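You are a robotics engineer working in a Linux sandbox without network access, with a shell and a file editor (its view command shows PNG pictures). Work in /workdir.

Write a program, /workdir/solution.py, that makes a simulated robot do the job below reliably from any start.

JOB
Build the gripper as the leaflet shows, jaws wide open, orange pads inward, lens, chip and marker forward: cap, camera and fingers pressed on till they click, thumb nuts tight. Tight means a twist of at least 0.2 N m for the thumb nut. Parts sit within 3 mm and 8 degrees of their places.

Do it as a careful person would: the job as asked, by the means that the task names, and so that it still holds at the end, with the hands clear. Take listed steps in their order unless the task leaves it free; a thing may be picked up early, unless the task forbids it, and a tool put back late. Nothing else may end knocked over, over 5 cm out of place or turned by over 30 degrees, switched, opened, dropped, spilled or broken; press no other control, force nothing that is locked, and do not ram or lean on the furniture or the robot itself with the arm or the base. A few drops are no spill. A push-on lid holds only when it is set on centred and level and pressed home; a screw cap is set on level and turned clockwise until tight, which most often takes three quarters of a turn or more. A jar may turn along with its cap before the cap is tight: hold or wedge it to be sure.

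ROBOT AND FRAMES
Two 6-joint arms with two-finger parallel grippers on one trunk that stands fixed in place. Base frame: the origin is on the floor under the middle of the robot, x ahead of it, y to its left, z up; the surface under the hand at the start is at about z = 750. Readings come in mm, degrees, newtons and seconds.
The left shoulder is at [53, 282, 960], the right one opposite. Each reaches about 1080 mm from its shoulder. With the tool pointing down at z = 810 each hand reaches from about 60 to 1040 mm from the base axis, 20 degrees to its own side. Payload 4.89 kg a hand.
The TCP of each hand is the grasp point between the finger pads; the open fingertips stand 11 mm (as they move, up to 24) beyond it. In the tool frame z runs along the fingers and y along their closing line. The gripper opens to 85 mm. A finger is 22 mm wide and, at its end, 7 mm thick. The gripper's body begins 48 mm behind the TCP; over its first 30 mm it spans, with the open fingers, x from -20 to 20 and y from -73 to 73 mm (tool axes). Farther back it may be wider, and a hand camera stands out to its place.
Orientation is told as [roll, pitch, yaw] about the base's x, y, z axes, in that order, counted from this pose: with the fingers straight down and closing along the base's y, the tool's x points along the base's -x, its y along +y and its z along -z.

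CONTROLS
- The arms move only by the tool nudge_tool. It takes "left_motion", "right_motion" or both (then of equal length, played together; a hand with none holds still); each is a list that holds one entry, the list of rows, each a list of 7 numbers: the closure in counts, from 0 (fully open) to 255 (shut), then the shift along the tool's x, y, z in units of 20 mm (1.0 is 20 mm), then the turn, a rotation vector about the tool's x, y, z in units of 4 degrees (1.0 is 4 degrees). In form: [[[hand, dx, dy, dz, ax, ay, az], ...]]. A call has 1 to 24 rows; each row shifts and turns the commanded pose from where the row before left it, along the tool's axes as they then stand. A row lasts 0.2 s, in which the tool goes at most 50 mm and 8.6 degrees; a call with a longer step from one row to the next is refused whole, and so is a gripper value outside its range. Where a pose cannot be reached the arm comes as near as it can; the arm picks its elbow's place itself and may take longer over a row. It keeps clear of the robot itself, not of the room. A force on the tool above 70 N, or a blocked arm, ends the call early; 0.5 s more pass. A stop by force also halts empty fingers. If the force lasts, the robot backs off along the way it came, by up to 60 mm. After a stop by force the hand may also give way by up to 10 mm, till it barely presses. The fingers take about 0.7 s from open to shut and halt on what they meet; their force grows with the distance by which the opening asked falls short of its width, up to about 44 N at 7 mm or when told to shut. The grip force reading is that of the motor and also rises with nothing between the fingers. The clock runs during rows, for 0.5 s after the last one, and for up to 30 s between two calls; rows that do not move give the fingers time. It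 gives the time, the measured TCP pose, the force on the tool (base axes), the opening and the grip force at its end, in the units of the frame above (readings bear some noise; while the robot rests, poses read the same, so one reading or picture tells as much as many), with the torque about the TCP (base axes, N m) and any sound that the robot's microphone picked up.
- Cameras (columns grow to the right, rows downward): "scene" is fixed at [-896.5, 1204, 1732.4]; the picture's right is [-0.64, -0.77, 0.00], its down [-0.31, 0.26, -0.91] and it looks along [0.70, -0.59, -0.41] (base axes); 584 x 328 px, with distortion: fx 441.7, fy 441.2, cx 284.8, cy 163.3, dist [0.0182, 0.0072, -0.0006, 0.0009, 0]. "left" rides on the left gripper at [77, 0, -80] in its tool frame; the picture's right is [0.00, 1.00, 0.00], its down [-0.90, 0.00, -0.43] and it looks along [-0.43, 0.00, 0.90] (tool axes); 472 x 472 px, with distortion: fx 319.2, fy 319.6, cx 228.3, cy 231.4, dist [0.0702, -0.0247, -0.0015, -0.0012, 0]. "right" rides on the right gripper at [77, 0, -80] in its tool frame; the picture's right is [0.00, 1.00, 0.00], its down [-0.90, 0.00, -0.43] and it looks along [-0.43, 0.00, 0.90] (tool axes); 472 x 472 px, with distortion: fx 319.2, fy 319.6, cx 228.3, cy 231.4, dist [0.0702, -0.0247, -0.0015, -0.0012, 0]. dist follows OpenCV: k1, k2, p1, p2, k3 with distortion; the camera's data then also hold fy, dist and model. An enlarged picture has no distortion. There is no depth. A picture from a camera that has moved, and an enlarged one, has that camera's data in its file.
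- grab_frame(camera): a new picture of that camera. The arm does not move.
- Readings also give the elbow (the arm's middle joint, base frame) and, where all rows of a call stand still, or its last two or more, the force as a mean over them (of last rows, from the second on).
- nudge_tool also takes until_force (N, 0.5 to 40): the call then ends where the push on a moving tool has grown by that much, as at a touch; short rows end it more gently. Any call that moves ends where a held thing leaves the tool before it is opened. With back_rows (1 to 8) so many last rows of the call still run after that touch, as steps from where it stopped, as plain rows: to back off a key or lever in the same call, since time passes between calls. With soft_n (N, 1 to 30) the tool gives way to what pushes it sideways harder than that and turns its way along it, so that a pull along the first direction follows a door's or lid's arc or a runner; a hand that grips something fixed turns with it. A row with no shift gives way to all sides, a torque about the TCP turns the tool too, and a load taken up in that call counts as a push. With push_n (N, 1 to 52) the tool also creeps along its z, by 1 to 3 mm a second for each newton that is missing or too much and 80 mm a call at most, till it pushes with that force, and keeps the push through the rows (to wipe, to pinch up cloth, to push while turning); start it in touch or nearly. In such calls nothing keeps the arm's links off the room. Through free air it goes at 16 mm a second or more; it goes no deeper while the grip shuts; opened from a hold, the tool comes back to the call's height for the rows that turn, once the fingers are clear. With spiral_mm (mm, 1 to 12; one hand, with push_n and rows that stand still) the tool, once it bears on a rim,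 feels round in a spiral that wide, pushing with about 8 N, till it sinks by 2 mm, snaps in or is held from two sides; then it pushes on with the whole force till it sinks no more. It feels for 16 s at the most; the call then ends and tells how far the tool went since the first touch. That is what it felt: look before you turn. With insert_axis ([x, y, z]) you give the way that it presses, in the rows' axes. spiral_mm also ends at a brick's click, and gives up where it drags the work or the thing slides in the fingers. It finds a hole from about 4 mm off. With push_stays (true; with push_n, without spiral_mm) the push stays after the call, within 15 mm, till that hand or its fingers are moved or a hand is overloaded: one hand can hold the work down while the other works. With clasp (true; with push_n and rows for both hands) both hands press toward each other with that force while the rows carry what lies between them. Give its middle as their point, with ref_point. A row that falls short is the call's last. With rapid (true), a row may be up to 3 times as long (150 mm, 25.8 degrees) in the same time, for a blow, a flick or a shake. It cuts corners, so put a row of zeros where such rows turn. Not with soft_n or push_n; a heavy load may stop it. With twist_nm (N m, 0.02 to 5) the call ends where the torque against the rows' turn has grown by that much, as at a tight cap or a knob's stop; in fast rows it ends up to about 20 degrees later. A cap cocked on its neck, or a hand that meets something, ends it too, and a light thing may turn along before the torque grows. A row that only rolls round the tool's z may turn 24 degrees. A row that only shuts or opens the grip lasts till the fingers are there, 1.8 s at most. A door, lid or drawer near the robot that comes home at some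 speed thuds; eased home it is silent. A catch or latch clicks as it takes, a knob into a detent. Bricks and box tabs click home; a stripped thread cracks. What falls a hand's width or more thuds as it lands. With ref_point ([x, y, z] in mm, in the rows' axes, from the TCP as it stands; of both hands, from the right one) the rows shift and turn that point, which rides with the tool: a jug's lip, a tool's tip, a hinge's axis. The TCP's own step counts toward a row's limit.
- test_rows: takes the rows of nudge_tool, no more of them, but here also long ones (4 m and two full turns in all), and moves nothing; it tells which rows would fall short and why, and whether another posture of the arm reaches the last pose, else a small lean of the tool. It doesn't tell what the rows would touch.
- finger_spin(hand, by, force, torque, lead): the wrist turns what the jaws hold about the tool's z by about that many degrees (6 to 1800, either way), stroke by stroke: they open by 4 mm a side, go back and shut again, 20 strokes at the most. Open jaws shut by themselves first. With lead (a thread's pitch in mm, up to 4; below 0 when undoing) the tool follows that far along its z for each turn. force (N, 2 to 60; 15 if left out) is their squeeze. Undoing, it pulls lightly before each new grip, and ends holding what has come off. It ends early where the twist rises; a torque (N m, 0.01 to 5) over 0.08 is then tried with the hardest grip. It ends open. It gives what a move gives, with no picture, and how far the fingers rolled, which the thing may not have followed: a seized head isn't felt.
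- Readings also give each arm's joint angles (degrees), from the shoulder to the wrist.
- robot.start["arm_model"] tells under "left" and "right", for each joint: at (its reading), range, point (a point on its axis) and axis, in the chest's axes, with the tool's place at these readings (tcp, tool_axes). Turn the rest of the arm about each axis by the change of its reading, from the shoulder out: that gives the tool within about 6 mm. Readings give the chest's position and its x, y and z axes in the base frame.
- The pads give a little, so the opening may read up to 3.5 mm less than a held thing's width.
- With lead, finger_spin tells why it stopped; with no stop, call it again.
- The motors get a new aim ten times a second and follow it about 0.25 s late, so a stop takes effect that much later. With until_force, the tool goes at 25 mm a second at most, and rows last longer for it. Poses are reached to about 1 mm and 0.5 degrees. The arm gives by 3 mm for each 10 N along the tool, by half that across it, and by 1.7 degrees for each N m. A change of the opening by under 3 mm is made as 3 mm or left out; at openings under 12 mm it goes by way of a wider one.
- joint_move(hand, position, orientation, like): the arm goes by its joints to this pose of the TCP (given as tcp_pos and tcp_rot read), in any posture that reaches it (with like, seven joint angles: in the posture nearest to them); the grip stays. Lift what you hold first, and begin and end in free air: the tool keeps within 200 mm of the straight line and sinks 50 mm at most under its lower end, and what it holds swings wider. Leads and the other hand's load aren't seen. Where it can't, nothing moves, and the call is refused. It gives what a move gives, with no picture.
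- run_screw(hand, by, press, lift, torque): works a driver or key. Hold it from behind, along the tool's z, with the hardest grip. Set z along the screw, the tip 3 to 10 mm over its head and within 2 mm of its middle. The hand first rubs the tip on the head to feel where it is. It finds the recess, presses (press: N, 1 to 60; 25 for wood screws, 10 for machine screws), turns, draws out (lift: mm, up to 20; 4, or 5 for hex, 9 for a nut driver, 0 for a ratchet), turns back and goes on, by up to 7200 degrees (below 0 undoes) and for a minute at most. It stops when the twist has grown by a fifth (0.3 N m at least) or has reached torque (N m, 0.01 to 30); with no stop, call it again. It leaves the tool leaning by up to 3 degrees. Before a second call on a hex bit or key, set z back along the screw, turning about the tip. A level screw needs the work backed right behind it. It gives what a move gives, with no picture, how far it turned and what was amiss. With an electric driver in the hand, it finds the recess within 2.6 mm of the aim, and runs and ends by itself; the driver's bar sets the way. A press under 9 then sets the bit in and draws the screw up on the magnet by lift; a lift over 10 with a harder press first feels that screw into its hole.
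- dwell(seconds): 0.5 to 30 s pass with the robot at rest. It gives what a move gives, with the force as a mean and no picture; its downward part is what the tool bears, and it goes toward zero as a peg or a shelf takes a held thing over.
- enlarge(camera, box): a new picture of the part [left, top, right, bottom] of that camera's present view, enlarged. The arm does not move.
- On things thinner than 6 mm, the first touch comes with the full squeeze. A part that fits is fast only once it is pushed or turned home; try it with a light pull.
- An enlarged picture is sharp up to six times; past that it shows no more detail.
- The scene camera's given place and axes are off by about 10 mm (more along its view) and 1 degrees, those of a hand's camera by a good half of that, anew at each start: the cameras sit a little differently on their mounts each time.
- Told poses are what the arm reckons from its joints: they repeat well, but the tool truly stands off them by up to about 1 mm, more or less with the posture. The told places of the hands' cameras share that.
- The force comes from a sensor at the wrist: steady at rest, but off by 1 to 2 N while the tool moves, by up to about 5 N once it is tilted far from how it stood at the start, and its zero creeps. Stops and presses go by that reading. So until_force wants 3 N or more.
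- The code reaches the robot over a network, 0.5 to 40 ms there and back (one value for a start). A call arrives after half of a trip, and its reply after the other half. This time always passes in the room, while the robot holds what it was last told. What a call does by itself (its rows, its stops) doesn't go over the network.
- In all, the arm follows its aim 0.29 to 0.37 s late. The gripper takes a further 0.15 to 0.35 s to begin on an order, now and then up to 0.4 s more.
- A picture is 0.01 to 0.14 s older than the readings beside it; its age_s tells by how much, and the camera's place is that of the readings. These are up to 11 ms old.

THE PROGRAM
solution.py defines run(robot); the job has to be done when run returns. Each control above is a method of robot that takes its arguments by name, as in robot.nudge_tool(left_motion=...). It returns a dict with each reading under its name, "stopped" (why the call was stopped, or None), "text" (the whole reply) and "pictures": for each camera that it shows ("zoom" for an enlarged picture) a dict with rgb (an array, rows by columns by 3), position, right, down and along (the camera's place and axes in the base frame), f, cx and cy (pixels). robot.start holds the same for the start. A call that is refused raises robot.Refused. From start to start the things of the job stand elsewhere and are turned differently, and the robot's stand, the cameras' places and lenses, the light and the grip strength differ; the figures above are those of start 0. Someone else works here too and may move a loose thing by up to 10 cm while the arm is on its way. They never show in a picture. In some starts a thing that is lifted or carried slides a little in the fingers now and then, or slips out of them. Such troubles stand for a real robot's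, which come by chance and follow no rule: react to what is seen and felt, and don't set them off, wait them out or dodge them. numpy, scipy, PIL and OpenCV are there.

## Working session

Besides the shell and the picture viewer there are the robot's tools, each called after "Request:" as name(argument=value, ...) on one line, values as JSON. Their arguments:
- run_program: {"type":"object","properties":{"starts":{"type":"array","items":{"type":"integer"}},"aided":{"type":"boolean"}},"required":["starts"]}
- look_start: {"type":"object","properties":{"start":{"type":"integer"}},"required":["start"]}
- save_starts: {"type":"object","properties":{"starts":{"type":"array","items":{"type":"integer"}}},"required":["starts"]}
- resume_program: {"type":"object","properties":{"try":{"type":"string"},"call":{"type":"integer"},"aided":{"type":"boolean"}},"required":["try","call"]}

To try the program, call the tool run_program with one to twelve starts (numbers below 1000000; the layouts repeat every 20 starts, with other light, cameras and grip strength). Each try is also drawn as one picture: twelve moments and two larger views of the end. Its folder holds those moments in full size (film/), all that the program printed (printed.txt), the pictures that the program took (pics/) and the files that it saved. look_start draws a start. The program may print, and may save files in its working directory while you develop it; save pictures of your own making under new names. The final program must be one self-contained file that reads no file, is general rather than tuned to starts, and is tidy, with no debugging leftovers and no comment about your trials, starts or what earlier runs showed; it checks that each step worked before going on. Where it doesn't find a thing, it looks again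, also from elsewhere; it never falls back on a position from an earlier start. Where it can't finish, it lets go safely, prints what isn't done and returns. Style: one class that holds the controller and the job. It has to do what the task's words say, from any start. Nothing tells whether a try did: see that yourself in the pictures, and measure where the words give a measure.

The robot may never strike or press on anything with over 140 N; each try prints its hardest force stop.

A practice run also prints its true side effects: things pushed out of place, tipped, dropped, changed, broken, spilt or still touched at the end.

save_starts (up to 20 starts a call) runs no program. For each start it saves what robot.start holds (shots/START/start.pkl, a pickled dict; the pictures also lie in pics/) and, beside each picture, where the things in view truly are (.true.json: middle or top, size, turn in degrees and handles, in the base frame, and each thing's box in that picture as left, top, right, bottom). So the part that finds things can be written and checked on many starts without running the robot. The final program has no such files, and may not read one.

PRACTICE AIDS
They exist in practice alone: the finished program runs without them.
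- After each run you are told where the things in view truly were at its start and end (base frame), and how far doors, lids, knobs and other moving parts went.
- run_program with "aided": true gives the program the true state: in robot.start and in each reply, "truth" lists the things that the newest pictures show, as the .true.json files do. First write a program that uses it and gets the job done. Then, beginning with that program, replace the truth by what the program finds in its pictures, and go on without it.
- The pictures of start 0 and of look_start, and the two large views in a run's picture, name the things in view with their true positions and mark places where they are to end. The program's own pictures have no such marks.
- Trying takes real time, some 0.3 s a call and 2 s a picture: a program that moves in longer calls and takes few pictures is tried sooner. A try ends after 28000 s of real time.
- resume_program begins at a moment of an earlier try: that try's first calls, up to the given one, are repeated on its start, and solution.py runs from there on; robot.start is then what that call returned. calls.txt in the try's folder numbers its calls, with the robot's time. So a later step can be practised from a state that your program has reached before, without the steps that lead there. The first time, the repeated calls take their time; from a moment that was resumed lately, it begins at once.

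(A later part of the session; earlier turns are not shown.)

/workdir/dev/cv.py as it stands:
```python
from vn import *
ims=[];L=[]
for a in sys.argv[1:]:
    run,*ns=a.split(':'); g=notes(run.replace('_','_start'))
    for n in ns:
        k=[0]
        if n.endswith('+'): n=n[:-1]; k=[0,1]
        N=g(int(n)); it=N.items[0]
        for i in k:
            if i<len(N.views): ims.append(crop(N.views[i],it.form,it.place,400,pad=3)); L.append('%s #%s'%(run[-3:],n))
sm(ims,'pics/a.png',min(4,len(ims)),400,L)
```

View /workdir/pics/a.png

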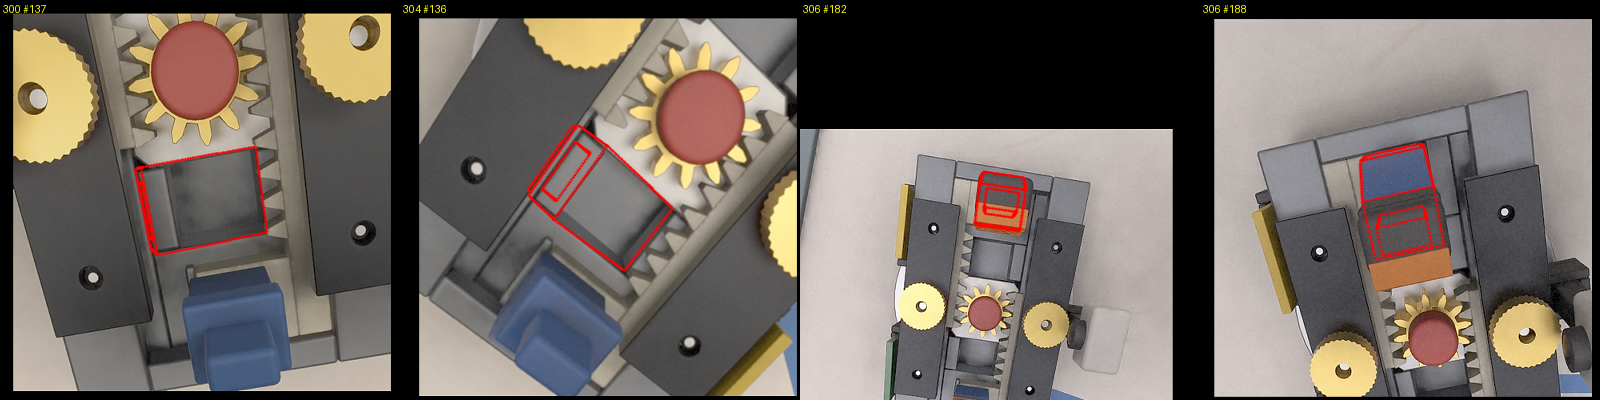

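```bash
cd /workdir && cat src/d_robot.py | sed -n 1,291p
```

```text
# ------------------------------------------------------------------ the robot

HANDS = 'left', 'right'
DOWN = np.diag([-1.0, 1.0, -1.0])


def fingertips(width):
    """How far the fingertips stand beyond the TCP at an opening."""
    return np.sqrt(57.5 ** 2 - (width / 2 - 5.7) ** 2) - 33


def upright(position, yaw):
    """A tool pose with the fingers straight down; at yaw 0 the camera is on the robot's side."""
    return pose(position) @ turned('z', yaw) @ pose(turn=DOWN)


def tilt_of(tool):
    return angle(tool[:3, 2], -UP)


def drawn_back(tool, distance):
    return tool @ pose(-distance * UP)


def levelled(tool, most):
    """A tool pose, turned about its x by no more than so much, so that the fingers' closing line lies more level."""
    slope = np.degrees(np.arctan2(tool[2, 1], -tool[2, 2]))
    return tool @ pose(18 * UP) @ turned('x', np.clip(slope, -most, most)) @ pose(-18 * UP)


def jaws(tool, width):
    """The robot's two fingers, as things."""
    return [Record(form=jaw_shape(), place=tool @ half @ pose((0, width / 2, fingertips(width)))) for half in HALVES]


@lru_cache(None)
def hand_points(width):
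    """Points over the hand at an opening, in the tool frame, and the room that each should be left."""
    jaw, palm = jaw_shape(), palm_shape()
    skin = np.vstack([jaw.edges.point[::2], jaw.faces.point[::2]])
    skin = skin[(skin[:, 2] > -15) | (np.arange(len(skin)) % 4 == 0)]
    points = np.vstack([apply(finger.place, np.vstack([skin, jaw.corners])) for finger in jaws(np.eye(4), width)]
                       + [palm.edges.point[::2], palm.faces.point[::2]])
    return points, np.clip(-0.06 * points[:, 2], 0, 15)


def rooms(points, things):
    """The room between each of the points and the things. The table and the mats may come 2 mm nearer."""
    least = points[:, 2] - TABLE + 2
    for thing in things:
        offsets = points - middle_of(thing)
        near = np.einsum('ij,ij->i', offsets, offsets) < (thing.form.radius + 25) ** 2
        if near.any():
            room = distance(thing.form, apply(inverse(thing.place), points[near])) + 2 * (thing.name == 'mat')
            least[near] = np.minimum(least[near], room)
    return least


def room_for(tool, width, things):
    points, margins = hand_points(round(width))
    return (rooms(apply(tool, points), things) - margins).min()


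@lru_cache(None)
def jaw_corners(width):
    return np.vstack([apply(finger.place, finger.form.corners) for finger in jaws(np.eye(4), width)])


def roughly_free(tools, width, things):
    """Those of the tool poses in which the fingers' corners meet nothing."""
    if not tools:
        return []
    room = rooms(np.vstack([apply(tool, jaw_corners(round(width))) for tool in tools]), things)
    return [tool for tool, least in zip(tools, room.reshape(len(tools), -1).min(1)) if least > 1]


@lru_cache(None)
def grasps(name):
    """Ways to hold a kind of part, the best first, each with the tool's pose in the part's frame.

    A nut that is held from its top is in the middle of the pads, so that it turns true with the tool.
    """
    out, offsets = [], [*product((8, 6, 4, 2, 0), (0, 3, -3)), *product((4, 2, 0), (6, -6, 9, -9))]
    for rank, (point, line, width) in enumerate(HOLDS[name]):
        pointing = np.cross(line, (0, 1, 0)) if line[2] else -UP
        frame = pose(point, np.c_[np.cross(line, pointing), line, pointing])
        for lean, half in product(np.arange(-180, 180, 7.5), HALVES):
            way = frame @ turned('y', lean) @ half
            for depth, aside in offsets:
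                cost = 0.5 * rank + 0.04 * (8 - depth) ** 2 + (depth == 0) + 0.2 * abs(aside) + 0.1 * max(0, abs(aside) - 3) ** 2
                if name != 'nut' or lean or not aside:
                    out.append(Record(tool=way @ pose((aside, 0, depth - fingertips(width))), width=width, cost=cost))
    return sorted(out, key=lambda grasp: grasp.cost)


def steep(name, places, lean):
    """For each grasp of a kind of part and each place of the part, whether the tool leans by less than so much."""
    return np.array([grasp.tool[:3, 2] for grasp in grasps(name)]) @ np.array(places)[:, 2, :3].T < -np.cos(np.radians(lean))


def fits_hand(name, grasp):
    """Whether nothing of a part but the faces that are gripped is in the hand's way."""
    return distance(kind(name).form, apply(grasp.tool, hand_points(np.ceil(grasp.width) + 2)[0])).min() > 0.6


class Assembler:
    def __init__(self, robot):
        self.robot, self.reply = robot, robot.start
        self.troubles = RuntimeError, ValueError, cv2.error, robot.Refused
        self.arms = {hand: self.arm_from(robot.start, hand) for hand in HANDS}
        self.fixtures, self.loose, self.built, self.done = [], [], {}, set()
        self.leads, self.strays, self.refuted, self.shunned = [], [], [], []
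        self.scans, self.calibrated, self.oriented, self.clicked = 0, False, False, False

    # -------------------------------------------------------------- moving

    @staticmethod
    def arm_from(start, hand):
        """An arm's measures, and what is known of its camera and of the pose that it has been told to hold."""
        model, lens = start['arm_model'][hand], start['pictures'][hand]
        points = np.array(model['point']) @ np.array(start['chest axes']) + start['chest position']
        across = np.array(model['axis'][1])
        flat = points - np.outer(points @ across, across)
        aim = picture(lens).tool
        return Record(base=np.r_[points[0, :2], points[1, 2]], offset=(points[6] - points[0]) @ across,
                      span=np.linalg.norm(flat[3] - flat[1]) + np.linalg.norm(flat[4] - flat[3]),
                      aim=aim, bias=start[hand + '_tcp_pos'] - aim[:3, 3], doubt=np.diag([0.3] * 3 + [0.003] * 3) ** 2,
                      lens=lens, mount=MOUNT, told=MOUNT, shift=np.zeros(3), white=None, grip=0, load=None)

    def wrist(self, hand, position, pointing):
        """The way that the tool's x has in the middle of the last joint's range, and the reach to spare, far or near."""
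        arm = self.arms[hand]
        centre = position - 242 * pointing - arm.base
        bearing = np.arctan2(centre[1], centre[0]) - np.arcsin(np.clip(arm.offset / np.hypot(*centre[:2]), -1, 1))
        across = np.array([-np.sin(bearing), np.cos(bearing), 0])
        axis = unit(np.cross(pointing, across))
        stretch = np.linalg.norm(centre - arm.offset * across - 100 * axis)
        return -axis, min(arm.span - stretch, stretch - 165)

    def posture(self, hand, tool):
        """The last joint's angle at a tool pose, and the reach to spare."""
        middle, spare = self.wrist(hand, tool[:3, 3], tool[:3, 2])
        return np.degrees(np.arctan2(-middle @ tool[:3, 1], middle @ tool[:3, 0])), spare

    def reaches(self, hand, tool, least=12):
        roll, spare = self.posture(hand, tool)
        return abs(roll) < 168 and spare > least

    def between(self, hand, start, end, share):
        """A pose on the straight way between two, with the last joint kept within its range."""
        position = start[:3, 3] + share * (end[:3, 3] - start[:3, 3])
        pointing = unit(start[:3, 2] + share * (end[:3, 2] - start[:3, 2]))
        if gap(start, end)[1] < 8:
            return nudged(start, share * change(start, end))
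        roll = (1 - share) * self.posture(hand, start)[0] + share * self.posture(hand, end)[0]
        middle = self.wrist(hand, position, pointing)[0]
        return pose(position, np.c_[middle, np.cross(pointing, middle), pointing]) @ turned('z', roll)

    def way(self, hand, goals, pace):
        """The poses, row by row, that lead through the goals at a pace in mm a row."""
        poses = [self.arms[hand].aim]
        for goal in goals:
            start = poses[-1]
            probes = [self.between(hand, start, goal, share) for share in np.linspace(0, 1, 9)]
            length, turn = 8 * np.max([gap(a, b) for a, b in zip(probes, probes[1:])], axis=0)
            count = int(np.ceil(max(length / pace, turn / 8, 1e-3)))
            poses += [self.between(hand, start, goal, k / count) for k in range(1, count + 1)]
        return poses[1:]

    def move(self, hand, *goals, pace=45, rest=1, **options):
        """Goes through the goals in straight lines; False if the move was stopped."""
        poses = self.way(hand, goals, pace)
        poses += poses[-1:] * rest
        return all(self.play(hand, poses[k:k + 24], **options) for k in range(0, len(poses), 24))

    def play(self, hand, poses, **options):
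        """One call of rows. Rows move the commanded pose, so that pose is tracked from them and the readings."""
        arm = self.arms[hand]
        steps = [inverse(a) @ b for a, b in zip([arm.aim] + poses, poses)]
        rows = [[arm.grip, *(step[:3, 3] / 20).tolist(), *(np.degrees(rotvec(step)) / 4).tolist()] for step in steps]
        self.reply = self.robot.nudge_tool(**{hand + '_motion': [rows]}, **options)
        self.clicked |= 'snap' in str(self.reply.get('heard'))
        carry = np.eye(6)
        carry[:3, 3:] = np.cross(np.eye(3), poses[-1][:3, 3] - arm.aim[:3, 3]).T
        arm.aim, arm.doubt = poses[-1], carry @ arm.doubt @ carry.T + np.diag([0.03] * 3 + [1e-4] * 3) ** 2
        off, turn = gap(arm.aim, self.tool(hand))
        arrived = not self.reply['stopped'] and off < 4 and turn < 2
        self.track(hand, anew=not arrived or 'push_n' in options)
        return arrived

    def tool(self, hand):
        turn = Rotation.from_euler('xyz', self.reply[hand + '_tcp_rot'], degrees=True).as_matrix()
        return pose(self.reply[hand + '_tcp_pos'] - self.arms[hand].bias, turn @ DOWN)

    def track(self, hand, anew):
        arm, noise = self.arms[hand], np.diag([0.45] * 3 + [0.003] * 3) ** 2
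        if anew:
            arm.aim, arm.doubt = self.tool(hand), 4 * noise
        else:
            gain = arm.doubt @ np.linalg.inv(arm.doubt + noise)
            arm.aim, arm.doubt = nudged(arm.aim, gain @ change(arm.aim, self.tool(hand))), arm.doubt - gain @ arm.doubt

    def width(self, hand):
        return self.reply[hand + '_gripper_width']

    def roll(self, hand, degrees, pace=23.9, **options):
        """Turns the tool about its own z, at a pace in degrees a row; False if it was stopped."""
        count = int(np.ceil(abs(degrees) / pace))
        start = self.arms[hand].aim
        self.play(hand, [start @ turned('z', degrees * (k + 1) / count) for k in range(count)], **options)
        return not self.reply['stopped']

    def wait(self, hand, rows=3, **options):
        """Rows that stand still."""
        self.play(hand, [self.arms[hand].aim] * rows, **options)

    def set_jaws(self, hand, width):
        grip = int(np.clip(round(3 * (85.1 - width)), 0, 255))
        if grip != self.arms[hand].grip:
            self.arms[hand].grip = grip
            self.wait(hand, 1)

    def things(self, but=None):
        """All that stands in the room, but one thing."""
        return [thing for thing in self.fixtures + self.loose + list(self.built.values()) if thing is not but]

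    def hiders(self, but=None):
        """All that may hide a thing from a camera."""
        return [thing for thing in self.things(but) if thing.name != 'mat']

    def named(self, name):
        return [thing for thing in self.fixtures + self.loose if thing.name == name]

    def free(self, hand, tool, room, spare=12):
        """Whether the hand, with what it holds, can be at a pose with so much room around it and reach to spare."""
        things, load = self.things(), self.arms[hand].load
        if not self.reaches(hand, tool, spare) or room_for(tool, self.width(hand), things) < room:
            return False
        return not load or rooms(apply(tool @ load.place, load.form.edges.point[::2]), things).min() > room

    def travel(self, hand, goal):
        """Takes the hand to a pose in free air, over and round what is in the way."""
        start = self.arms[hand].aim
        detours = sorted(product((0, 25, 60, 110, 180, 260), (0, 70, 150, -70, -150)), key=lambda detour: np.abs(detour).sum())
        for (room, spare), (rise, back) in product(((10, 12), (2, 12), (2, -60)), detours):
            top = max(start[2, 3], goal[2, 3]) + rise
            over = [pose((-back, 0, top - end[2, 3])) @ end for end in (start, goal)]
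            goals = [end for end, was in zip(over, (start, goal)) if gap(end, was)[0] > 1] + [goal]
            way = [tool for tool in self.way(hand, goals, 20) if min(gap(tool, start)[0], gap(tool, goal)[0]) > 15]
            if all(self.free(hand, tool, room, spare) for tool in way):
                if not self.move(hand, *goals):
                    raise RuntimeError('the %s hand was stopped on its way: %s' % (hand, self.reply['stopped']))
                return
        raise RuntimeError('there is no free way for the %s hand' % hand)

    def park(self, hand):
        side = 1 if hand == 'left' else -1
        goal = upright((500, 520 * side, 1130), 90 * side)
        if gap(self.arms[hand].aim, goal)[0] > 5:
            self.travel(hand, goal)
        self.set_jaws(hand, 85)

    def hand_for(self, thing):
        """The hand on a thing's side of the body, with the other one moved out of its way."""
        hand = 'left' if middle_of(thing)[1] > self.built['body'].place[1, 3] / 2 else 'right'
        self.take_turn(hand)
        return hand

    def take_turn(self, hand):
        """Makes room for one hand."""
        self.park(HANDS[1 - HANDS.index(hand)])

    # -------------------------------------------------------------- looking

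    def look(self, hand, point=None, radius=None):
        """A picture from where the hand is: all of it, or enlarged round a point."""
        arm = self.arms[hand]
        if point is None:
            data = self.robot.grab_frame(camera=hand)['pictures'][hand]
        else:
            whole = arm.lens
            local = apply(inverse(self.tool(hand) @ arm.mount), point)
            size = whole['rgb'].shape[0]
            half = np.clip(whole['f'] * radius * np.linalg.norm(local) / local[2] ** 2, size / 12, size / 2)
            middle = np.clip([whole['cx'], whole['cy']] + whole['f'] * local[:2] / local[2], half, size - half)
            data = self.robot.enlarge(camera=hand, box=np.r_[middle - half, middle + half].tolist())['pictures']['zoom']
        view = picture(data, arm.mount, arm.shift, arm.white, arm.told)
        view.hand, view.reading, view.hiders = hand, self.reply[hand + '_tcp_pos'], jaws(view.tool, self.width(hand))
        arm.bias += 0.2 * (self.tool(hand)[:3, 3] - view.tool[:3, 3])
        return view
```

```bash
cd /workdir && for d in runs/019_* runs/020_* runs/021_*; do awk -v d=${d#runs/} '/ on body /{a=$0; getline; while ($0 ~ /^@/) getline; if ($0 ~ /inspect/) { split($0,w," "); n=split($0,z,"floor "); split(z[2],f," "); if (f[1]>10) print d, w[3], w[4], w[5], "floor", f[1], f[2] } }' $d/log.txt; done | sort -k2,2 -k4,4n | awk '{printf "%s %s %s>%s h%d %s | ", substr($1,10),$2,$3,$4,$6,$7} NR%4==0{print ""}'
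```

```text
266 cap 0.38>0.49 h22 #121 | 266 cap 0.44>0.55 h21 #125 | 264 cap 0.52>0.62 h35 #95 | 264 cap 0.52>0.63 h35 #87 | 
264 cap 0.54>0.64 h35 #91 | 270 card 0.55>0.55 h69 #127 | 264 cover 0.37>0.03 h62 #75 | 265 cover 0.68>0.63 h56 #53 | 
265 cover 0.64>0.67 h57 #49 | 265 cover 0.67>0.67 h57 #61 | 266 cover 0.61>0.67 h63 #53 | 265 cover 0.69>0.68 h57 #57 | 
265 cover 0.67>0.69 h56 #69 | 265 cover 0.68>0.69 h56 #65 | 264 cover 0.70>0.76 h56 #63 | 270 finger 0.67>0.67 h69 #157 | 
270 nut 0.46>0.45 h36 #92 | 270 nut 0.61>0.66 h69 #63 | 263 pinion 0.42>0.50 h45 #35 | 261 pinion 0.44>0.55 h45 #39 | 
261 pinion 0.50>0.57 h45 #44 | 261 pinion 0.50>0.57 h45 #34 | 264 pinion 0.59>0.65 h46 #24 | 263 rack 0.30>0.40 h51 #72 | 
265 rack 0.61>0.67 h58 #37 | 264 rack 0.68>0.68 h45 #36 | 261 rack 0.63>0.69 h57 #72 | 261 roller 0.65>0.80 h46 #23 | 
279 tip 0.32>0.02 h59 #162 | 304 tip 0.34>0.16 h34 #148 | 300 tip 0.36>0.27 h38 #157 | 304 tip 0.37>0.27 h31 #136 | 
300 tip 0.32>0.28 h40 #141 | 242 tip 0.35>0.29 h50 #151 | 242 tip 0.34>0.34 h44 #139 | 300 tip 0.31>0.34 h39 #137 | 
304 tip 0.29>0.37 h45 #132 | 300 tip 0.35>0.39 h42 #153 | 274 tip 0.58>0.62 h69 #176 | 306 tip 0.61>0.67 h111 #162 | 
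```

```bash
cd /workdir && cat src/c_vision2.py | sed -n 1,200p
```

```text
# ------------------------------------------------------------------ finding things

TABLE = 750.0
CELL = 0.75

# A colour: log(R / G) and log(B / G) against the table, how far these vary, and the range of log brightness.
PALETTE = {
    'red': (0.79, -0.02, 0.22, 0.15, -2.0, -0.1), 'orange': (0.58, -0.68, 0.18, 0.2, -2.0, -0.1),
    'gold': (0.1, -0.58, 0.12, 0.2, -1.8, 0.6), 'yellow': (0.14, -0.82, 0.1, 0.3, -2.1, 0.4),
    'green': (-0.48, -0.22, 0.25, 0.13, -2.5, 0.1), 'blue': (-0.4, 0.53, 0.16, 0.15, -2.0, 0.0),
    'black': (-0.06, 0.07, 0.1, 0.1, -4.0, -1.05), 'grey': (-0.07, 0.09, 0.045, 0.045, -1.8, -0.2),
    'steel': (-0.06, 0.055, 0.06, 0.05, -1.2, 0.6), 'beige': (-0.01, -0.07, 0.045, 0.04, -1.3, 0.3),
    'white': (-0.02, 0.0, 0.06, 0.06, -1.1, 0.4), 'mat': (-0.13, 0.1, 0.04, 0.05, -1.05, -0.4),
    'print': (-0.01, 0.0, 0.06, 0.06, -3.0, 0.2)}


def table_colour(views):
    """The log colour of the table, which makes up most of what is bright in the pictures."""
    logs = np.log(np.vstack([cv2.blur(view.rgb, (5, 5))[::6, ::6].reshape(-1, 3) for view in views]) + 8.0)
    return np.median(logs[logs.mean(1) > np.percentile(logs.mean(1), 85) - 0.15], axis=0)


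def likeness(rgb, white, colour):
    """How well pixels agree with a colour of the palette, from 0 to 1. A burnt-out channel may be brighter than it reads."""
    red, blue, red_spread, blue_spread, darkest, lightest = PALETTE[colour]
    levels = np.log(rgb + np.float32(8)) - np.float32(white + (red, 0, blue))
    burnt = (np.minimum(rgb, rgb[..., 1:2]) > 236) & (rgb[..., 2:] < 236)
    r, g, b = np.moveaxis(np.where(burnt, levels.max(-1, keepdims=True), levels), -1, 0)
    light = (np.log(rgb + np.float32(8)) - np.float32(white)).mean(-1)
    return np.exp(-0.5 * (((r - g) / red_spread) ** 2 + ((b - g) / blue_spread) ** 2
                          + ((light - light.clip(darkest, lightest)) / 0.12) ** 2))


def face_score(views, form, place, hiders=()):
    """How well the pictures show a shape's faces at a place: in their colours and free of other edges."""
    alike, plain = [np.zeros(1)], [np.ones(3)]
    for view in views:
        eye = apply(inverse(place), view.pose[:3, 3])
        points, colours = faces_from(form, eye, 300)
        keep = in_sight(view, apply(place, points), hiders)
        if keep.any():
            pixels, colours = project(view, apply(place, points[keep])), colours[keep]
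            rgb = sample(view.soft, pixels[None])[0]
            alike += [likeness(rgb[colours == colour], view.white, colour) for colour in set(colours)]
            scale = view.f / np.linalg.norm(eye - form.middle)
            apart = cKDTree(project(view, apply(place, edges_from(form, eye, 1500)[0]))).query(pixels)[0]
            around = sample(view.tone, pixels[:, None] + ring(1.0, 4))[(apart > 1.8 + 0.9 * scale) & (colours != 'print')]
            plain.append(1 / (1 + (np.linalg.norm(around[:, :2] - around[:, 2:], axis=(1, 2)) / 0.14) ** 4))
    return np.sqrt(np.concatenate(alike).mean() * max(0.2, np.concatenate(plain).mean()))


def ground_plan(view, middle, half, floor=TABLE + 4):
    """A picture laid out on a level square, as maps of its edges, by direction, and of its colours.

    floor is the height at which the parts are taken to lie.
    """
    axis = np.arange(-half, half, CELL)
    x, y = np.meshgrid(middle[0] + axis, middle[1] + axis)
    pixels = np.float32([project(view, np.c_[xs, ys, np.full_like(xs, middle[2])]) for xs, ys in zip(x, y)])
    full = np.uint8(255) * shows(view, pixels)
    tone = cv2.GaussianBlur(sample(view.tone, pixels), (0, 0), 0.7)
    along_x, along_y = (cv2.Sobel(tone, cv2.CV_32F, *order) / 8 for order in ((1, 0), (0, 1)))
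    cosine, sine = dot(along_x, along_x) - dot(along_y, along_y), 2 * dot(along_x, along_y)
    power = np.hypot(cosine, sine)
    maps = {k: np.uint8(full * (cosine * a + sine * b).clip(0) ** 2 / (power ** 2 + 0.04 ** 4)) for k, (a, b) in enumerate(ring(1, 8))}
    rgb = sample(view.soft, pixels)
    maps.update({colour: np.uint8(full * likeness(rgb, view.white, colour)) for colour in PALETTE})
    return Record(view=view, corner=np.array([x[0, 0], y[0, 0], middle[2]]), floor=floor, maps=maps, stacks={})


def ways_up(name):
    """Directions all round a kind of part, some 20 degrees apart, but none that its symmetries repeat."""
    ups = []
    for up in np.vstack([kind(name).rests, unit(list(product((0, 1, -1, 0.4, -0.4), repeat=3))[1:])]):
        if all(angle(same[:3, :3] @ up, other) > 17 for same in kind(name).symmetries for other in ups):
            ups.append(up)
    return ups


@lru_cache(None)
def templates(name, tumbled=False):
    """For each way of lying on the level, or each way up at all: the part's edges and colours as seen from above, in all turns."""
    part, out = kind(name), []
    form = part.form
    stride = int(np.clip(round(form.radius / 10), 2, 6))
    for up in ways_up(name) if tumbled else part.rests:
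        lying = aligning(up, UP)
        eye = form.middle + 300 * up
        (edge, across, _), (face, colours) = edges_from(form, eye, 4000), faces_from(form, eye, 1000)
        centre = np.r_[apply(lying, face).mean(0)[:2], apply(lying, form.corners)[:, 2].min()]
        lying = pose(-centre) @ lying
        key = 'orange' if 'orange' in colours else colours[np.linalg.norm(apply(lying, face)[:, :2], axis=1).argmin()]
        some_edges, some_faces = thinned(np.arange(len(edge)), 64), thinned(np.arange(len(face)), 32)
        period = 360 / sum(angle(same[:3, :3] @ up, up) < 1 for same in part.symmetries)
        count = int(np.ceil(np.radians(period) * form.radius / (1.2 * stride * CELL)))
        poses = [turned('z', period * k / count) @ lying for k in range(count)]
        points = np.array([apply(turn, np.vstack([edge[some_edges], face[some_faces]])) for turn in poses])
        ways = np.array([across[some_edges] @ turn[:3, :3].T for turn in poses])
        layers = np.c_[np.round(np.arctan2(ways[..., 1], ways[..., 0]) * 8 / np.pi).astype(int) % 8,
                       np.tile([8 + list(PALETTE).index(colour) for colour in colours[some_faces]], (count, 1))]
        out.append(Record(poses=poses, points=points, layers=layers, edges=len(some_edges), key=key, stride=stride))
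    return out


def guesses(plan, name, within=np.inf, tumbled=False):
    """Likely places of a kind of part in a ground plan, no farther than so much from its middle, with scores."""
    out, margin = [], 40
    for template in templates(name, tumbled):
        stride, step = template.stride, template.stride * CELL
        if stride not in plan.stacks:
            spread = np.ones((stride + 1 | 1,) * 2, np.uint8)
            layers = [layer if key in PALETTE else cv2.dilate(layer, spread) for key, layer in plan.maps.items()]
            plan.stacks[stride] = np.pad(np.array(layers)[:, ::stride, ::stride], [(0, 0)] + [(margin, margin)] * 2)
        stack = plan.stacks[stride]
        size = stack.shape[1]
        near = np.ones((int(14 / step) | 1,) * 2, np.uint8)
        cells = np.argwhere(cv2.dilate(stack[list(plan.maps).index(template.key)], near) > 130)[:, ::-1]
        cells = cells[np.linalg.norm(cells - size / 2, axis=1) * step < within]
        if not len(cells):
            continue
        eye, heights = plan.view.pose[:3, 3], template.points[0, :, 2] + plan.floor
        spots = plan.corner[:2] + (cells - margin) * step
        growth = (eye[2] - plan.corner[2]) / (eye[2] - heights)
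        parallax = np.round((spots - eye[:2])[:, None] * (growth[:, None] - 1) / step).astype(np.int32)
        starts = ((cells[:, None] + parallax) @ [1, size]).astype(np.int32)
        offsets = np.round(template.points[..., :2] * growth[:, None] / step).astype(int) @ [1, size] + template.layers * size ** 2
        scores = np.zeros((len(offsets), len(cells)))
        for k, offset in enumerate(offsets.astype(np.int32)):
            n = template.edges
            colour = stack.take(starts[:, n:] + offset[n:], mode='clip').mean(1) / 255
            fair = np.flatnonzero(colour > 0.3)
            scores[k, fair] = np.sqrt(colour[fair]) * stack.take(starts[fair, :n] + offset[:n], mode='clip').mean(1) / 255
        for _ in range(5):
            k, best = np.unravel_index(scores.argmax(), scores.shape)
            if scores[k, best] > 0.2:
                out.append((scores[k, best], pose((*spots[best], plan.floor)) @ template.poses[k]))
            alike = np.linalg.norm(template.points[..., :2] - template.points[k, :, :2], axis=2).mean(1) < 0.25 * kind(name).form.radius
            scores[np.ix_(alike, np.linalg.norm(spots - spots[best], axis=1) < 6)] = 0
    return sorted(out, key=lambda guess: -guess[0])


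def appraised(views, name, place, widths, hiders=(), mats=None, **options):
    """A part fitted to pictures, with a merit that counts its edges and faces and, given the mats, how it rests."""
    part, odds = kind(name), 1
    fit = refine(views, part.form, place, widths, hiders, **options)
    faces = face_score(views, part.form, fit.place, hiders)
    merit = fit.score * faces * min(1, fit.share / 0.3)
    if mats is not None:
        merit *= 1 if len(views) > 1 or part.fixed else 0.5
        least, most = (height_over_floor(apply(fit.place, part.form.edges.point), mats, grown) for grown in (3, -3))
        merit /= 1 + (np.clip(0, least, most) / 8) ** 2
        ups = np.array([fit.place[2, :3] @ same[:3, :3] for same in part.symmetries])
        odds = 0.9 if angle(part.rests[:part.usual, None], ups).min() > 20 else 1
    return Record(name=name, form=part.form, place=fit.place, merit=merit * odds, faces=faces, odds=odds)


def best_of(fits):
    return max(fits, key=lambda fit: fit.merit)


def likeliest(fit, fitted, favour=1):
    """Of a fit, with so much favour, and the fits of its look-alikes, the one that is borne out best. The faces count most."""
    others = [fitted(fit.place @ slip) for slip in LOOK_ALIKES.get(fit.name, [])]
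    return max([fit] + others, key=lambda one: one.merit / one.odds * one.faces ** 2 * (favour if one is fit else 1))


def intrusion(part, things):
    """The share of a part's skin that lies well inside other things."""
    faces = part.form.faces
    points = apply(part.place, thinned(faces.point - 1.5 * faces.normal, 200))
    return np.any([owner(thing.form, apply(inverse(thing.place), points)) >= 0 for thing in things], axis=0).mean()


def overlap(a, b):
    """The share of the smaller thing that lies on the other, seen from above."""
    if np.linalg.norm((middle_of(a) - middle_of(b))[:2]) > a.form.radius + b.form.radius:
        return 0.0
    hulls = [cv2.convexHull(np.float32(apply(thing.place, thing.form.corners)[:, :2])) for thing in (a, b)]
    return cv2.intersectConvexConvex(*hulls)[0] / min(map(cv2.contourArea, hulls))


def nearest(name, place, wanted):
    """Of the poses in which a part looks the same, the one that is nearest to a wanted one."""
    best = max((place @ same for same in kind(name).symmetries), key=lambda other: np.sum(other[:3, :3] * wanted[:3, :3]))
    if kind(name).round:
        best[:3, :3] = aligning(wanted[:3, 2], best[:3, 2])[:3, :3] @ wanted[:3, :3]
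    return best


def mismatch(name, place, wanted):
    return gap(nearest(name, place, wanted), wanted, kind(name).form.middle)


def height_over_floor(points, mats, grown=0):
    """How far the lowest of the points lies above the table or the mat under it."""
    floor = np.full(len(points), TABLE)
    for mat in mats:
        floor[np.abs(apply(inverse(mat.place), points)[:, :2]).max(1) < 120 + grown] += 8
    return (points[:, 2] - floor).min()
```

```bash
cd /workdir && grep -n "def step" -A42 src/b_parts.py; grep -h "  down \|  spiral \|=====" runs/019_*/log.txt runs/021_*/log.txt | awk '/=====/{l=$2" "$3} /fingertip/{t=1} /=====/&&!/fingertip/{t=0} t&&/ down /{printf "\n%s d%s", l, $3} t&&/ spiral /{gsub(/\[/,""); printf " sp %s (%s)", $5, $9}' | awk 'NF{printf "%s | ", $0} NR%3==0{print ""}' | cut -c1-200
```

```text
203:def step(label, name, carrier, position, entry, yaw=0, click=False, early=0, short=0):
204-    """A part's seat on what carries it.
205-
206-    entry is how deep it goes in, early how far above the seat it is let go,
207-    and short how far above the seat a light push may leave it.
208-    """
209-    return Record(label=label, name=name, carrier=carrier, seat=pose(position) @ turned('z', yaw),
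210-                  entry=entry, click=click, early=early, short=max(short, early, 2 * click))
211-
212-
213-STEPS = [
214-    step('motor', 'motor', 'body', (0, 0, 22), 24),
215-    step('front roller', 'roller', 'body', (0, -37, 46), 32),
216-    step('rear roller', 'roller', 'body', (0, 37, 46), 32),
217-    step('pinion', 'pinion', 'motor', (0, 0, 24), 21),
218-    step('front rack', 'rack', 'body', (-62.83, 0, 46), 13, yaw=180),
219-    step('rear rack', 'rack', 'body', (62.83, 0, 46), 13),
220-    step('front cover', 'cover', 'body', (0, -37, 59), 19),
221-    step('rear cover', 'cover', 'body', (0, 37, 59), 19),
222-    step('cap', 'cap', 'motor', (0, 0, 36.5), 8.5, click=True),
223-    step('front nut', 'nut', 'body', (0, -37, 68.8), 9.2, short=5.5),
224-    step('rear nut', 'nut', 'body', (0, 37, 68.8), 9.2, short=5.5),
225-    step('camera', 'camera', 'body', (0, 63, 30), 16, click=True),
226-    step('driver card', 'card', 'body', (45, -54.9, 20), 26, early=5),
227-    step('marker tile', 'tile', 'body', (-45, -54.9, 20), 26, early=5),
228-    step('left finger', 'finger', 'front rack', (0, 0, 12), 20, click=True),
229-    step('right finger', 'finger', 'rear rack', (0, 0, 12), 20, click=True),
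230-    step('left fingertip', 'tip', 'left finger', (-8, 0, 52), 20),
231-    step('right fingertip', 'tip', 'right finger', (-8, 0, 52), 20)]
232-
233-# The parts that stay in sight on the finished gripper.
234-EXPOSED = 'cap', 'nut', 'camera', 'card', 'tile', 'finger', 'tip'
235-
236-
left fingertip d0.29 | right fingertip d-0.42 | 
left fingertip d0.14 | right fingertip d16.37 sp -0.03 (stopped) | left fingertip d-0.26 | 
right fingertip d-0.87 | left fingertip d18.07 sp -0.73 (stopped) | right fingertip d16.68 sp -0.32 (]) | 
left fingertip d-0.57 | right fingertip d-0.19 | left fingertip d18.35 sp 0.05 (None) | 
right fingertip d0.26 | left fingertip d19.99 sp 1.39 (stopped) | right fingertip d19.78 sp 1.58 (None) | 
left fingertip d18.09 sp -0.71 (stopped) | right fingertip d0.38 | left fingertip d15.89 sp 0.89 (stopped) | 
right fingertip d19.20 sp 0.5 (]) | left fingertip d16.33 sp 0.03 (]) | right fingertip d17.72 sp -0.28 (stopped) | 
left fingertip d18.47 sp 0.67 (stopped) | right fingertip d17.84 sp 0.04 (stopped) | left fingertip d21.02 sp 2.72 (None) | 
left fingertip d20.52 sp 2.02 (None) | left fingertip d1.84 sp 2.74 (None) | right fingertip d16.99 sp -0.61 (stopped) | 
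left fingertip d-0.86 | right fingertip d18.44 sp -0.06 (None) | left fingertip d18.49 sp -0.11 (stopped) | 
right fingertip d13.18 sp -0.22 (stopped) | left fingertip d18.15 sp -0.35 (stopped) | right fingertip d16.16 sp -0.54 (stopped) | 
```

```bash
cd /workdir && awk '/===== front cover/,/TROUBLE/' runs/021_start304/log.txt | cut -c1-200; grep -A3 "fingers missed" runs/021_start304/log.txt | cut -c1-200; awk '/===== left finger /,/TROUBLE/' runs/021_start301/log.txt | cut -c1-230; grep -A12 "does not go in" runs/021_start301/log.txt | cut -c1-200
```

```text
===== front cover 234 371.8 cpu 66
@234
243/389 inspect cover 0.71 0.71 [ 645.55 -399.21  763.59] 0.99 floor 0.34 #41
243/389 plan right True cost 1.94 1.23 0.24 tilt 0.00 0.11 w 28 34 
245/394 pregrasp 0.89 [ 0.08 0.25 0.05 0.12 -0.06 0.07] #42
250/402   grip 19.60 28 0.00 [-0.90 1.10 0.70] [ 0.56 0.08 -0.5 -0.  0.  0.14] 
251/404 TROUBLE RuntimeError('the fingers missed the cover') 
251/404 TROUBLE RuntimeError('the fingers missed the cover') 
253/407   clear right None [ 647.46 -418.87  785.33] 
287/444 body again [0.55] [-0.35 -0.31 -0.1  0.01 -0.  -0.08] 
287/444 stock cov60 cam57 cap84 cov52 fin56 nut70 nut69 fin49 tip44 tip33 | [(721, -532, 0.42) (729, -476, 0.36) (785, -463, 0.37) (726, -452, 0.36) (586, -320, 0.31) (775, 122, 0.32) (779, 254, 0.34)
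===== left finger 662 1065.3 cpu 131
@662
669/1074 inspect finger 0.59 0.73 [ 667.26 -243.1   769.1 ] 90.26 floor -0.13 #104
669/1074 plan right False cost 1.94 0.92 1.72 tilt 37.50 52.50 w 8 19 
671/1078 pregrasp 0.79 [-0.34 -0.  -0.27 0.12 0.13 -0.08] #105
675/1084   grip 8.00 8 44.10 [-1.50 -0.10 -2.10] [-0.2  0.49 0.21 -0.  -0.  -0.01] 
678/1091   load 0.47 [-0.34 -0.04 0.09 -0.22 -0.47 -0.43] #106
681/1095   put [ 0.09 0.3 -1.78 -0.13 0.03 0.09] True [-1.60 1.90 0.70] 
@683
690/1106 inspect finger 1 0.63 [ 645.95 -241.86  794.01] 0.19 floor -0.03 #107
690/1106 plan right True cost 0.00 0.40 0.00 tilt 0.00 0.09 w 22 33 
692/1110 pregrasp 0.78 [ 0.15 -0.16 -0.13 -0.17 0.24 0.21] #108
696/1116   grip 22.10 22 42.70 [-0.80 -0.20 0.10] [ 0.17 -0.64 -0.42 0.1  0.3 -0.11] 
700/1125   base 0.75 [-0.35 0.03 -0.37 -0.01 0.02 -0.08] #109
700/1125   carrier 0.79 [ 0.13 0.58 0.05 0.08 -0.06 0.19] #110
700/1125   load 0.53 [ 1.2  0.07 -0.07 0.03 4.22 0.17] #111
700/1125   correct [-0.2  0.09 0.32 2.67 -3.  0.19] 
702/1126   base 0.75 [ 0.06 0.16 -0.28 -0.02 0.01 -0.04] #112
702/1126   carrier 0.80 [-0.03 0.02 0.05 0.05 -0.06 0.08] #113
702/1126   load 0.52 [-0.04 0.  -0.11 0.02 0.14 0.09] #114
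702/1126   correct [ 0.03 0.6  0.09 0.13 -0.28 0.35] 
704/1128   down 24.01 True [-0.20 0.70 0.10] 
   STOP nudge_tool stopped in row 3 (right hand): it sank and bears again, or is held from two sides; the commanded pose is now the measured one
705/1135   spiral [-3.07 -2.7  5.61 -0.56 0.71 -0.4 ] stopped in row 3 (right hand): it sank and bears again, or is held from two sides; the commanded pose is now the measured one None [-0.60 1.20 -0.10] 
707/1137   base 0.77 [-0.08 -0.1 -0.14 -0.01 -0.  0.01] #115
707/1137   carrier 0.83 [ 0.46 -0.43 0.04 0.03 -0.05 -0.42] #116
707/1137   load 0.51 [-0.11 -0.  0.01 0.  0.21 0.12] #117
707/1137   correct [-1.11 -0.35 -0.34 0.03 -0.26 -0.54] 
709/1139   down 24.21 True [-0.50 1.10 0.60] 
   STOP nudge_tool stopped in row 3 (right hand): it sank and bears again, or is held from two sides; the commanded pose is now the measured one
710/1143   spiral [-1.26 0.23 5.21 -1.34 1.07 -0.03] stopped in row 3 (right hand): it sank and bears again, or is held from two sides; the commanded pose is now the measured one None [-1.30 0.10 0.80] 
712/1145   base 0.78 [-0.04 0.06 -0.08 0.  -0.01 -0.01] #118
712/1145   carrier 0.83 [-0.01 0.01 0.03 0.03 -0.04 0.03] #119
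712/1145   load 0.51 [-0.03 -0.01 -0.03 0.01 0.06 0.05] #120
712/1145   correct [-0.26 -0.08 0.53 0.15 -0.28 0.09] 
714/1147   down 23.97 True [-1.00 1.00 0.40] 
   STOP nudge_tool stopped in row 3 (right hand): it sank and bears again, or is held from two sides; the commanded pose is now the measured one
715/1153   spiral [-1.34 -1.07 11.57 -0.61 0.01 -0.11] stopped in row 3 (right hand): it sank and bears again, or is held from two sides; the commanded pose is now the measured one None [-0.40 0.40 -0.60] 
716/1154 TROUBLE RuntimeError('the left finger does not go in') 
716/1154 TROUBLE RuntimeError('the left finger does not go in') 
756/1199 body again [0.59] [-0.35 0.64 0.02 0.01 0.01 -0.07] 
756/1199 stock fin59 fin58 tip63 tip61 | [(470, -343, 0.33) (670, 190, 0.31)] 
@756
763/1218 inspect finger 0.59 0.65 [ 646.57 -240.57  793.95] 0.18 floor -0.09 #121
763/1218 plan right True cost 0.50 0.00 0.42 tilt 0.00 0.17 w 8 19 
765/1220 pregrasp 0.77 [-0.06 -0.26 -0.08 0.11 -0.11 0.16] #122
769/1226   grip 8.00 8 43.90 [-1.40 -0.10 0.40] [ 0.2 -0.15 0.01 -0.1 -0.1  0.06] 
773/1236   base 0.80 [ 0.22 -0.34 -0.09 -0.  0.  -0.01] #123
773/1236   carrier 0.70 [ 0.13 -0.35 -0.02 -0.  0.04 0.22] #124
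773/1236   load 0.73 [-0.26 0.37 -0.02 0.56 0.87 0.12] #125
773/1236   correct [ 1.25 -1.23 -0.21 0.43 0.98 0.3 ] 
775/1239   down 1.82 True [-0.70 1.00 1.10] 
```

```bash
cd /workdir && python3 dev/cv.py 021_301:111 021_301:114 021_301:125 021_306:124
```

```text
(no output)
```

View /workdir/pics/a.png

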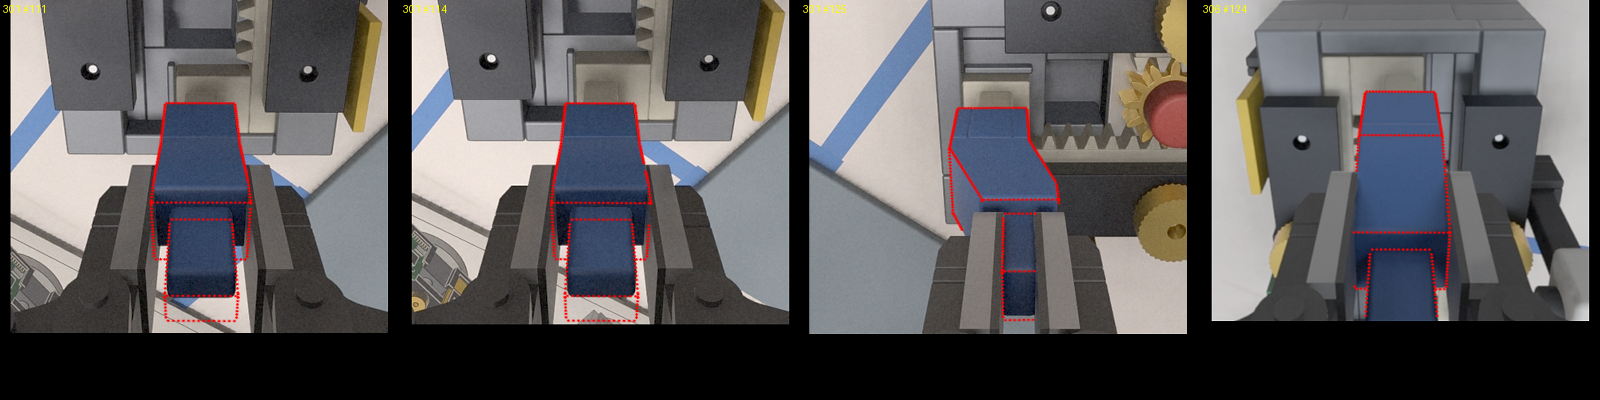

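```bash
cd /workdir && cat dev/cv.py; sed -n 1,40p dev/h_steps.py; cat src/c_vision.py | sed -n 60,176p
```

```text
from vn import *
ims=[];L=[]
for a in sys.argv[1:]:
    run,*ns=a.split(':'); g=notes(run.replace('_','_start'))
    for n in ns:
        k=[0]
        if n.endswith('+'): n=n[:-1]; k=[0,1]
        N=g(int(n)); it=N.items[0]
        for i in k:
            if i<len(N.views): ims.append(crop(N.views[i],it.form,it.place,400,pad=3)); L.append('%s #%s'%(run[-3:],n))
sm(ims,'pics/a.png',min(4,len(ims)),400,L)
_install=Assembler.install
def install(self,todo):
    log('=====',todo.label,self.robot.n,self.robot.clock,'cpu %.0f'%time.process_time()); return _install(self,todo)
Assembler.install=install
def run(robot):
    R=Rec(robot); A=Assembler(R)
    try: A.build()
    except Exception:
        log(traceback.format_exc()[-1500:]); print('CRASH',traceback.format_exc()[-300:])
    import resource
    log('END',R.clock,'rss',resource.getrusage(resource.RUSAGE_SELF).ru_maxrss//1024); print('t',R.clock)
    points, across, blur = edges_from(form, apply(inverse(place), view.pose[:3, 3]), limit)
    keep = in_sight(view, apply(place, points), hiders)
    if keep.sum() < 8:
        return None
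    points, world = points[keep], apply(place, points[keep])
    pixels = project(view, world)
    normals = unit(project(view, world + 0.1 * across[keep] @ place[:3, :3].T) - pixels)
    scale = view.f / apply(inverse(view.pose), world)[:, 2]
    half = int(np.ceil(max(reach * np.median(scale), 2))) + 2
    along = np.arange(-half, half + 1)
    line = pixels[:, None] + along[None, :, None] * normals[:, None]
    profile = sum(sample(view.tone, line + k * normals[:, None, ::-1] * [1, -1]) for k in (-1.3, 0, 1.3)) / 3
    slope = np.linalg.norm(profile[:, 2:] - profile[:, :-2], axis=2) / 2
    before, here, after = slope[:, :-2], slope[:, 1:-1], slope[:, 2:]
    peaks = np.where((here > before) & (here >= after) & shows(view, line[:, 2:-2], 1), here, 0)
    best = np.argsort(-peaks, axis=1)[:, :4]
    fraction = 0.5 * (before - after) / np.minimum(before - 2 * here + after, -1e-9)
    strength = np.take_along_axis(peaks, best, 1)
    return Record(view=view, points=points, pixels=pixels, normals=normals, scale=scale, strength=strength, share=keep.mean(),
                  steps=along[2:-2][best] + np.take_along_axis(fraction, best, 1).clip(-0.5, 0.5),
                  clear=strength ** 2 / (strength ** 2 + 0.025 ** 2), blur=np.hypot(0.5 / scale, blur[keep]),
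                  ways=np.c_[normals, -dot(normals, pixels - view.centre) / view.f] @ view.pose[:3, :3].T)


def matches(edges, world, width):
    """Misfits (mm) of the edge points, moved to world, to their likeliest steps, and how good these are."""
    moved = dot(project(edges.view, world) - edges.pixels, edges.normals)
    misfit = (edges.steps - moved[:, None]) / edges.scale[:, None]
    fitness = edges.clear * np.exp(-0.5 * misfit ** 2 / (width ** 2 + edges.blur[:, None] ** 2))
    best = np.arange(len(misfit)), (fitness * edges.strength ** 0.3).argmax(1)
    return misfit[best], fitness[best]


def slid(views, form, place, shifts, hiders=()):
    """The place, moved by one of the shifts, where a shape's edges lie best on those of the pictures, with a score."""
    scores = np.zeros(len(shifts))
    for edges in filter(None, (edge_steps(view, form, place, 0, hiders, 600) for view in views)):
        tone = cv2.GaussianBlur(edges.view.tone.mean(2), (0, 0), 1.0)
        slopes = np.dstack([cv2.Sobel(tone, cv2.CV_32F, 1 - k, k) / 8 for k in (0, 1)])
        for k in range(0, len(shifts), 300):
            pixels = project(edges.view, apply(place, edges.points) + shifts[k:k + 300, None])
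            power = dot(sample(slopes, pixels), edges.normals) ** 2
            scores[k:k + 300] += np.mean(shows(edges.view, pixels) * power / (power + 0.015 ** 2), axis=1)
    return Record(place=pose(shifts[scores.argmax()]) @ place, score=scores.max())


def refine(views, form, place, widths, hiders=(), trust=(30, 30), play=0.2, limit=400, frame=np.eye(4)):
    """Fits a shape's edges to pictures, in rounds that allow the given misfits (mm).

    trust is how far the first place may be off (mm and degrees, or six such along the
    axes of frame), play how far each camera's place may be. The score runs from 0 to 1,
    as does the share of the edges that nothing hides.
    """
    spread = np.repeat(trust, 6 // len(trust)) * np.repeat([1, np.pi / 180], 3)
    axes = np.kron(np.eye(2), frame[:3, :3])
    prior = np.diag(np.full(6 + 3 * len(views), play ** -2.0))
    prior[:6, :6] = axes @ np.diag(spread ** -2.0) @ axes.T
    first, shifts, found = place, np.zeros((len(views), 3)), []
    for width in widths:
        found = [(i, edge_steps(view, form, place, 2 * width + 0.7, hiders, limit)) for i, view in enumerate(views)]
        found = [(i, edges) for i, edges in found if edges]
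        for _ in range(3):
            middle = apply(place, form.middle)
            normal, pull = prior.copy(), -prior @ np.r_[change(first, place, form.middle), shifts.ravel()]
            for i, edges in found:
                world = apply(place, edges.points)
                misfit, fitness = matches(edges, world + shifts[i], width)
                weight = 25 / len(world) * fitness / (width ** 2 + edges.blur ** 2)
                slopes = np.c_[edges.ways, np.cross(world - middle, edges.ways), edges.ways]
                index = np.r_[0:6, 6 + 3 * i:9 + 3 * i]
                normal[np.ix_(index, index)] += slopes.T @ (slopes * weight[:, None])
                pull[index] += slopes.T @ (weight * misfit)
            step = np.linalg.solve(normal, pull)
            place, shifts = nudged(place, step[:6], middle), shifts + step[6:].reshape(-1, 3)
    fitness = [matches(edges, apply(place, edges.points) + shifts[i], 0.25)[1] for i, edges in found]
    return Record(place=place, score=np.concatenate(fitness).mean() if fitness else 0.0,
                  share=sum(edges.share for _, edges in found) / max(1, len(views)))


def hand_eye(views, fits, place):
    """The camera's pose on the hand, and the pose of a thing that it was fitted to from several sides."""
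    seen = [inverse(view.pose) @ fit.place for view, fit in zip(views, fits)]
    weights = np.repeat([1 / 0.4, 1 / np.radians(0.08)], 3)

    def misfits(x):
        mount, thing = nudged(MOUNT, x[:6]), nudged(place, x[6:])
        return np.concatenate([weights * change(thing, view.tool @ mount @ one, 50 * UP) for view, one in zip(views, seen)])

    best = least_squares(misfits, np.zeros(12), x_scale=np.tile(1 / weights, 2), loss='soft_l1').x
    return nudged(MOUNT, best[:6]), nudged(place, best[6:])


def reading_errors(views):
    """How the TCP's readings differ from the pictures' tool poses: by a bias in the base's axes and an offset in the tool's."""
    slopes = [np.c_[np.eye(3), view.tool[:3, :3]] for view in views] + [np.diag([0.5] * 3 + [0.05] * 3)]
    misfits = [view.reading - view.tool[:3, 3] for view in views] + [np.zeros(6)]
    bias, offset = np.split(np.linalg.lstsq(np.vstack(slopes), np.concatenate(misfits), rcond=None)[0], 2)
    return bias, offset * (np.linalg.norm(offset) > 0.5)


def calibration(views, form, rough):
    """Calibrates a camera on pictures of the body, whose front and back the rough place may confuse."""
    shifts = np.mgrid[-30:31:2, -30:31:2, -30:31:7.5].reshape(3, -1).T
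    starts = [[slid([view], form, rough @ half, shifts @ view.pose[:3, :3].T).place for view in views] for half in HALVES]
    turned_fits = [[refine([view], form, place, (3, 2, 1, 0.5, 0.3), play=0.001, limit=800) for view, place in zip(views, places)]
                   for places in starts]
    fits = max(turned_fits, key=lambda fits: sum(fit.score for fit in fits))
    good = sorted(range(len(views)), key=lambda k: -fits[k].score)[:max(3, sum(fit.score > 0.5 for fit in fits))]
    mount, place = hand_eye([views[k] for k in good], [fits[k] for k in good], fits[good[0]].place)
    for widths in (3, 1.5, 0.8, 0.4), (0.8, 0.4, 0.2, 0.15):
        for view in views:
            view.pose = view.tool @ mount
        fits = [refine([view], form, place, widths, play=0.001, limit=1500) for view in views]
        mount, place = hand_eye(views, fits, place)
    return Record(mount=mount, place=place, score=min(refine([view], form, place, (0.2,), trust=(0.3, 0.1)).score for view in views))
```

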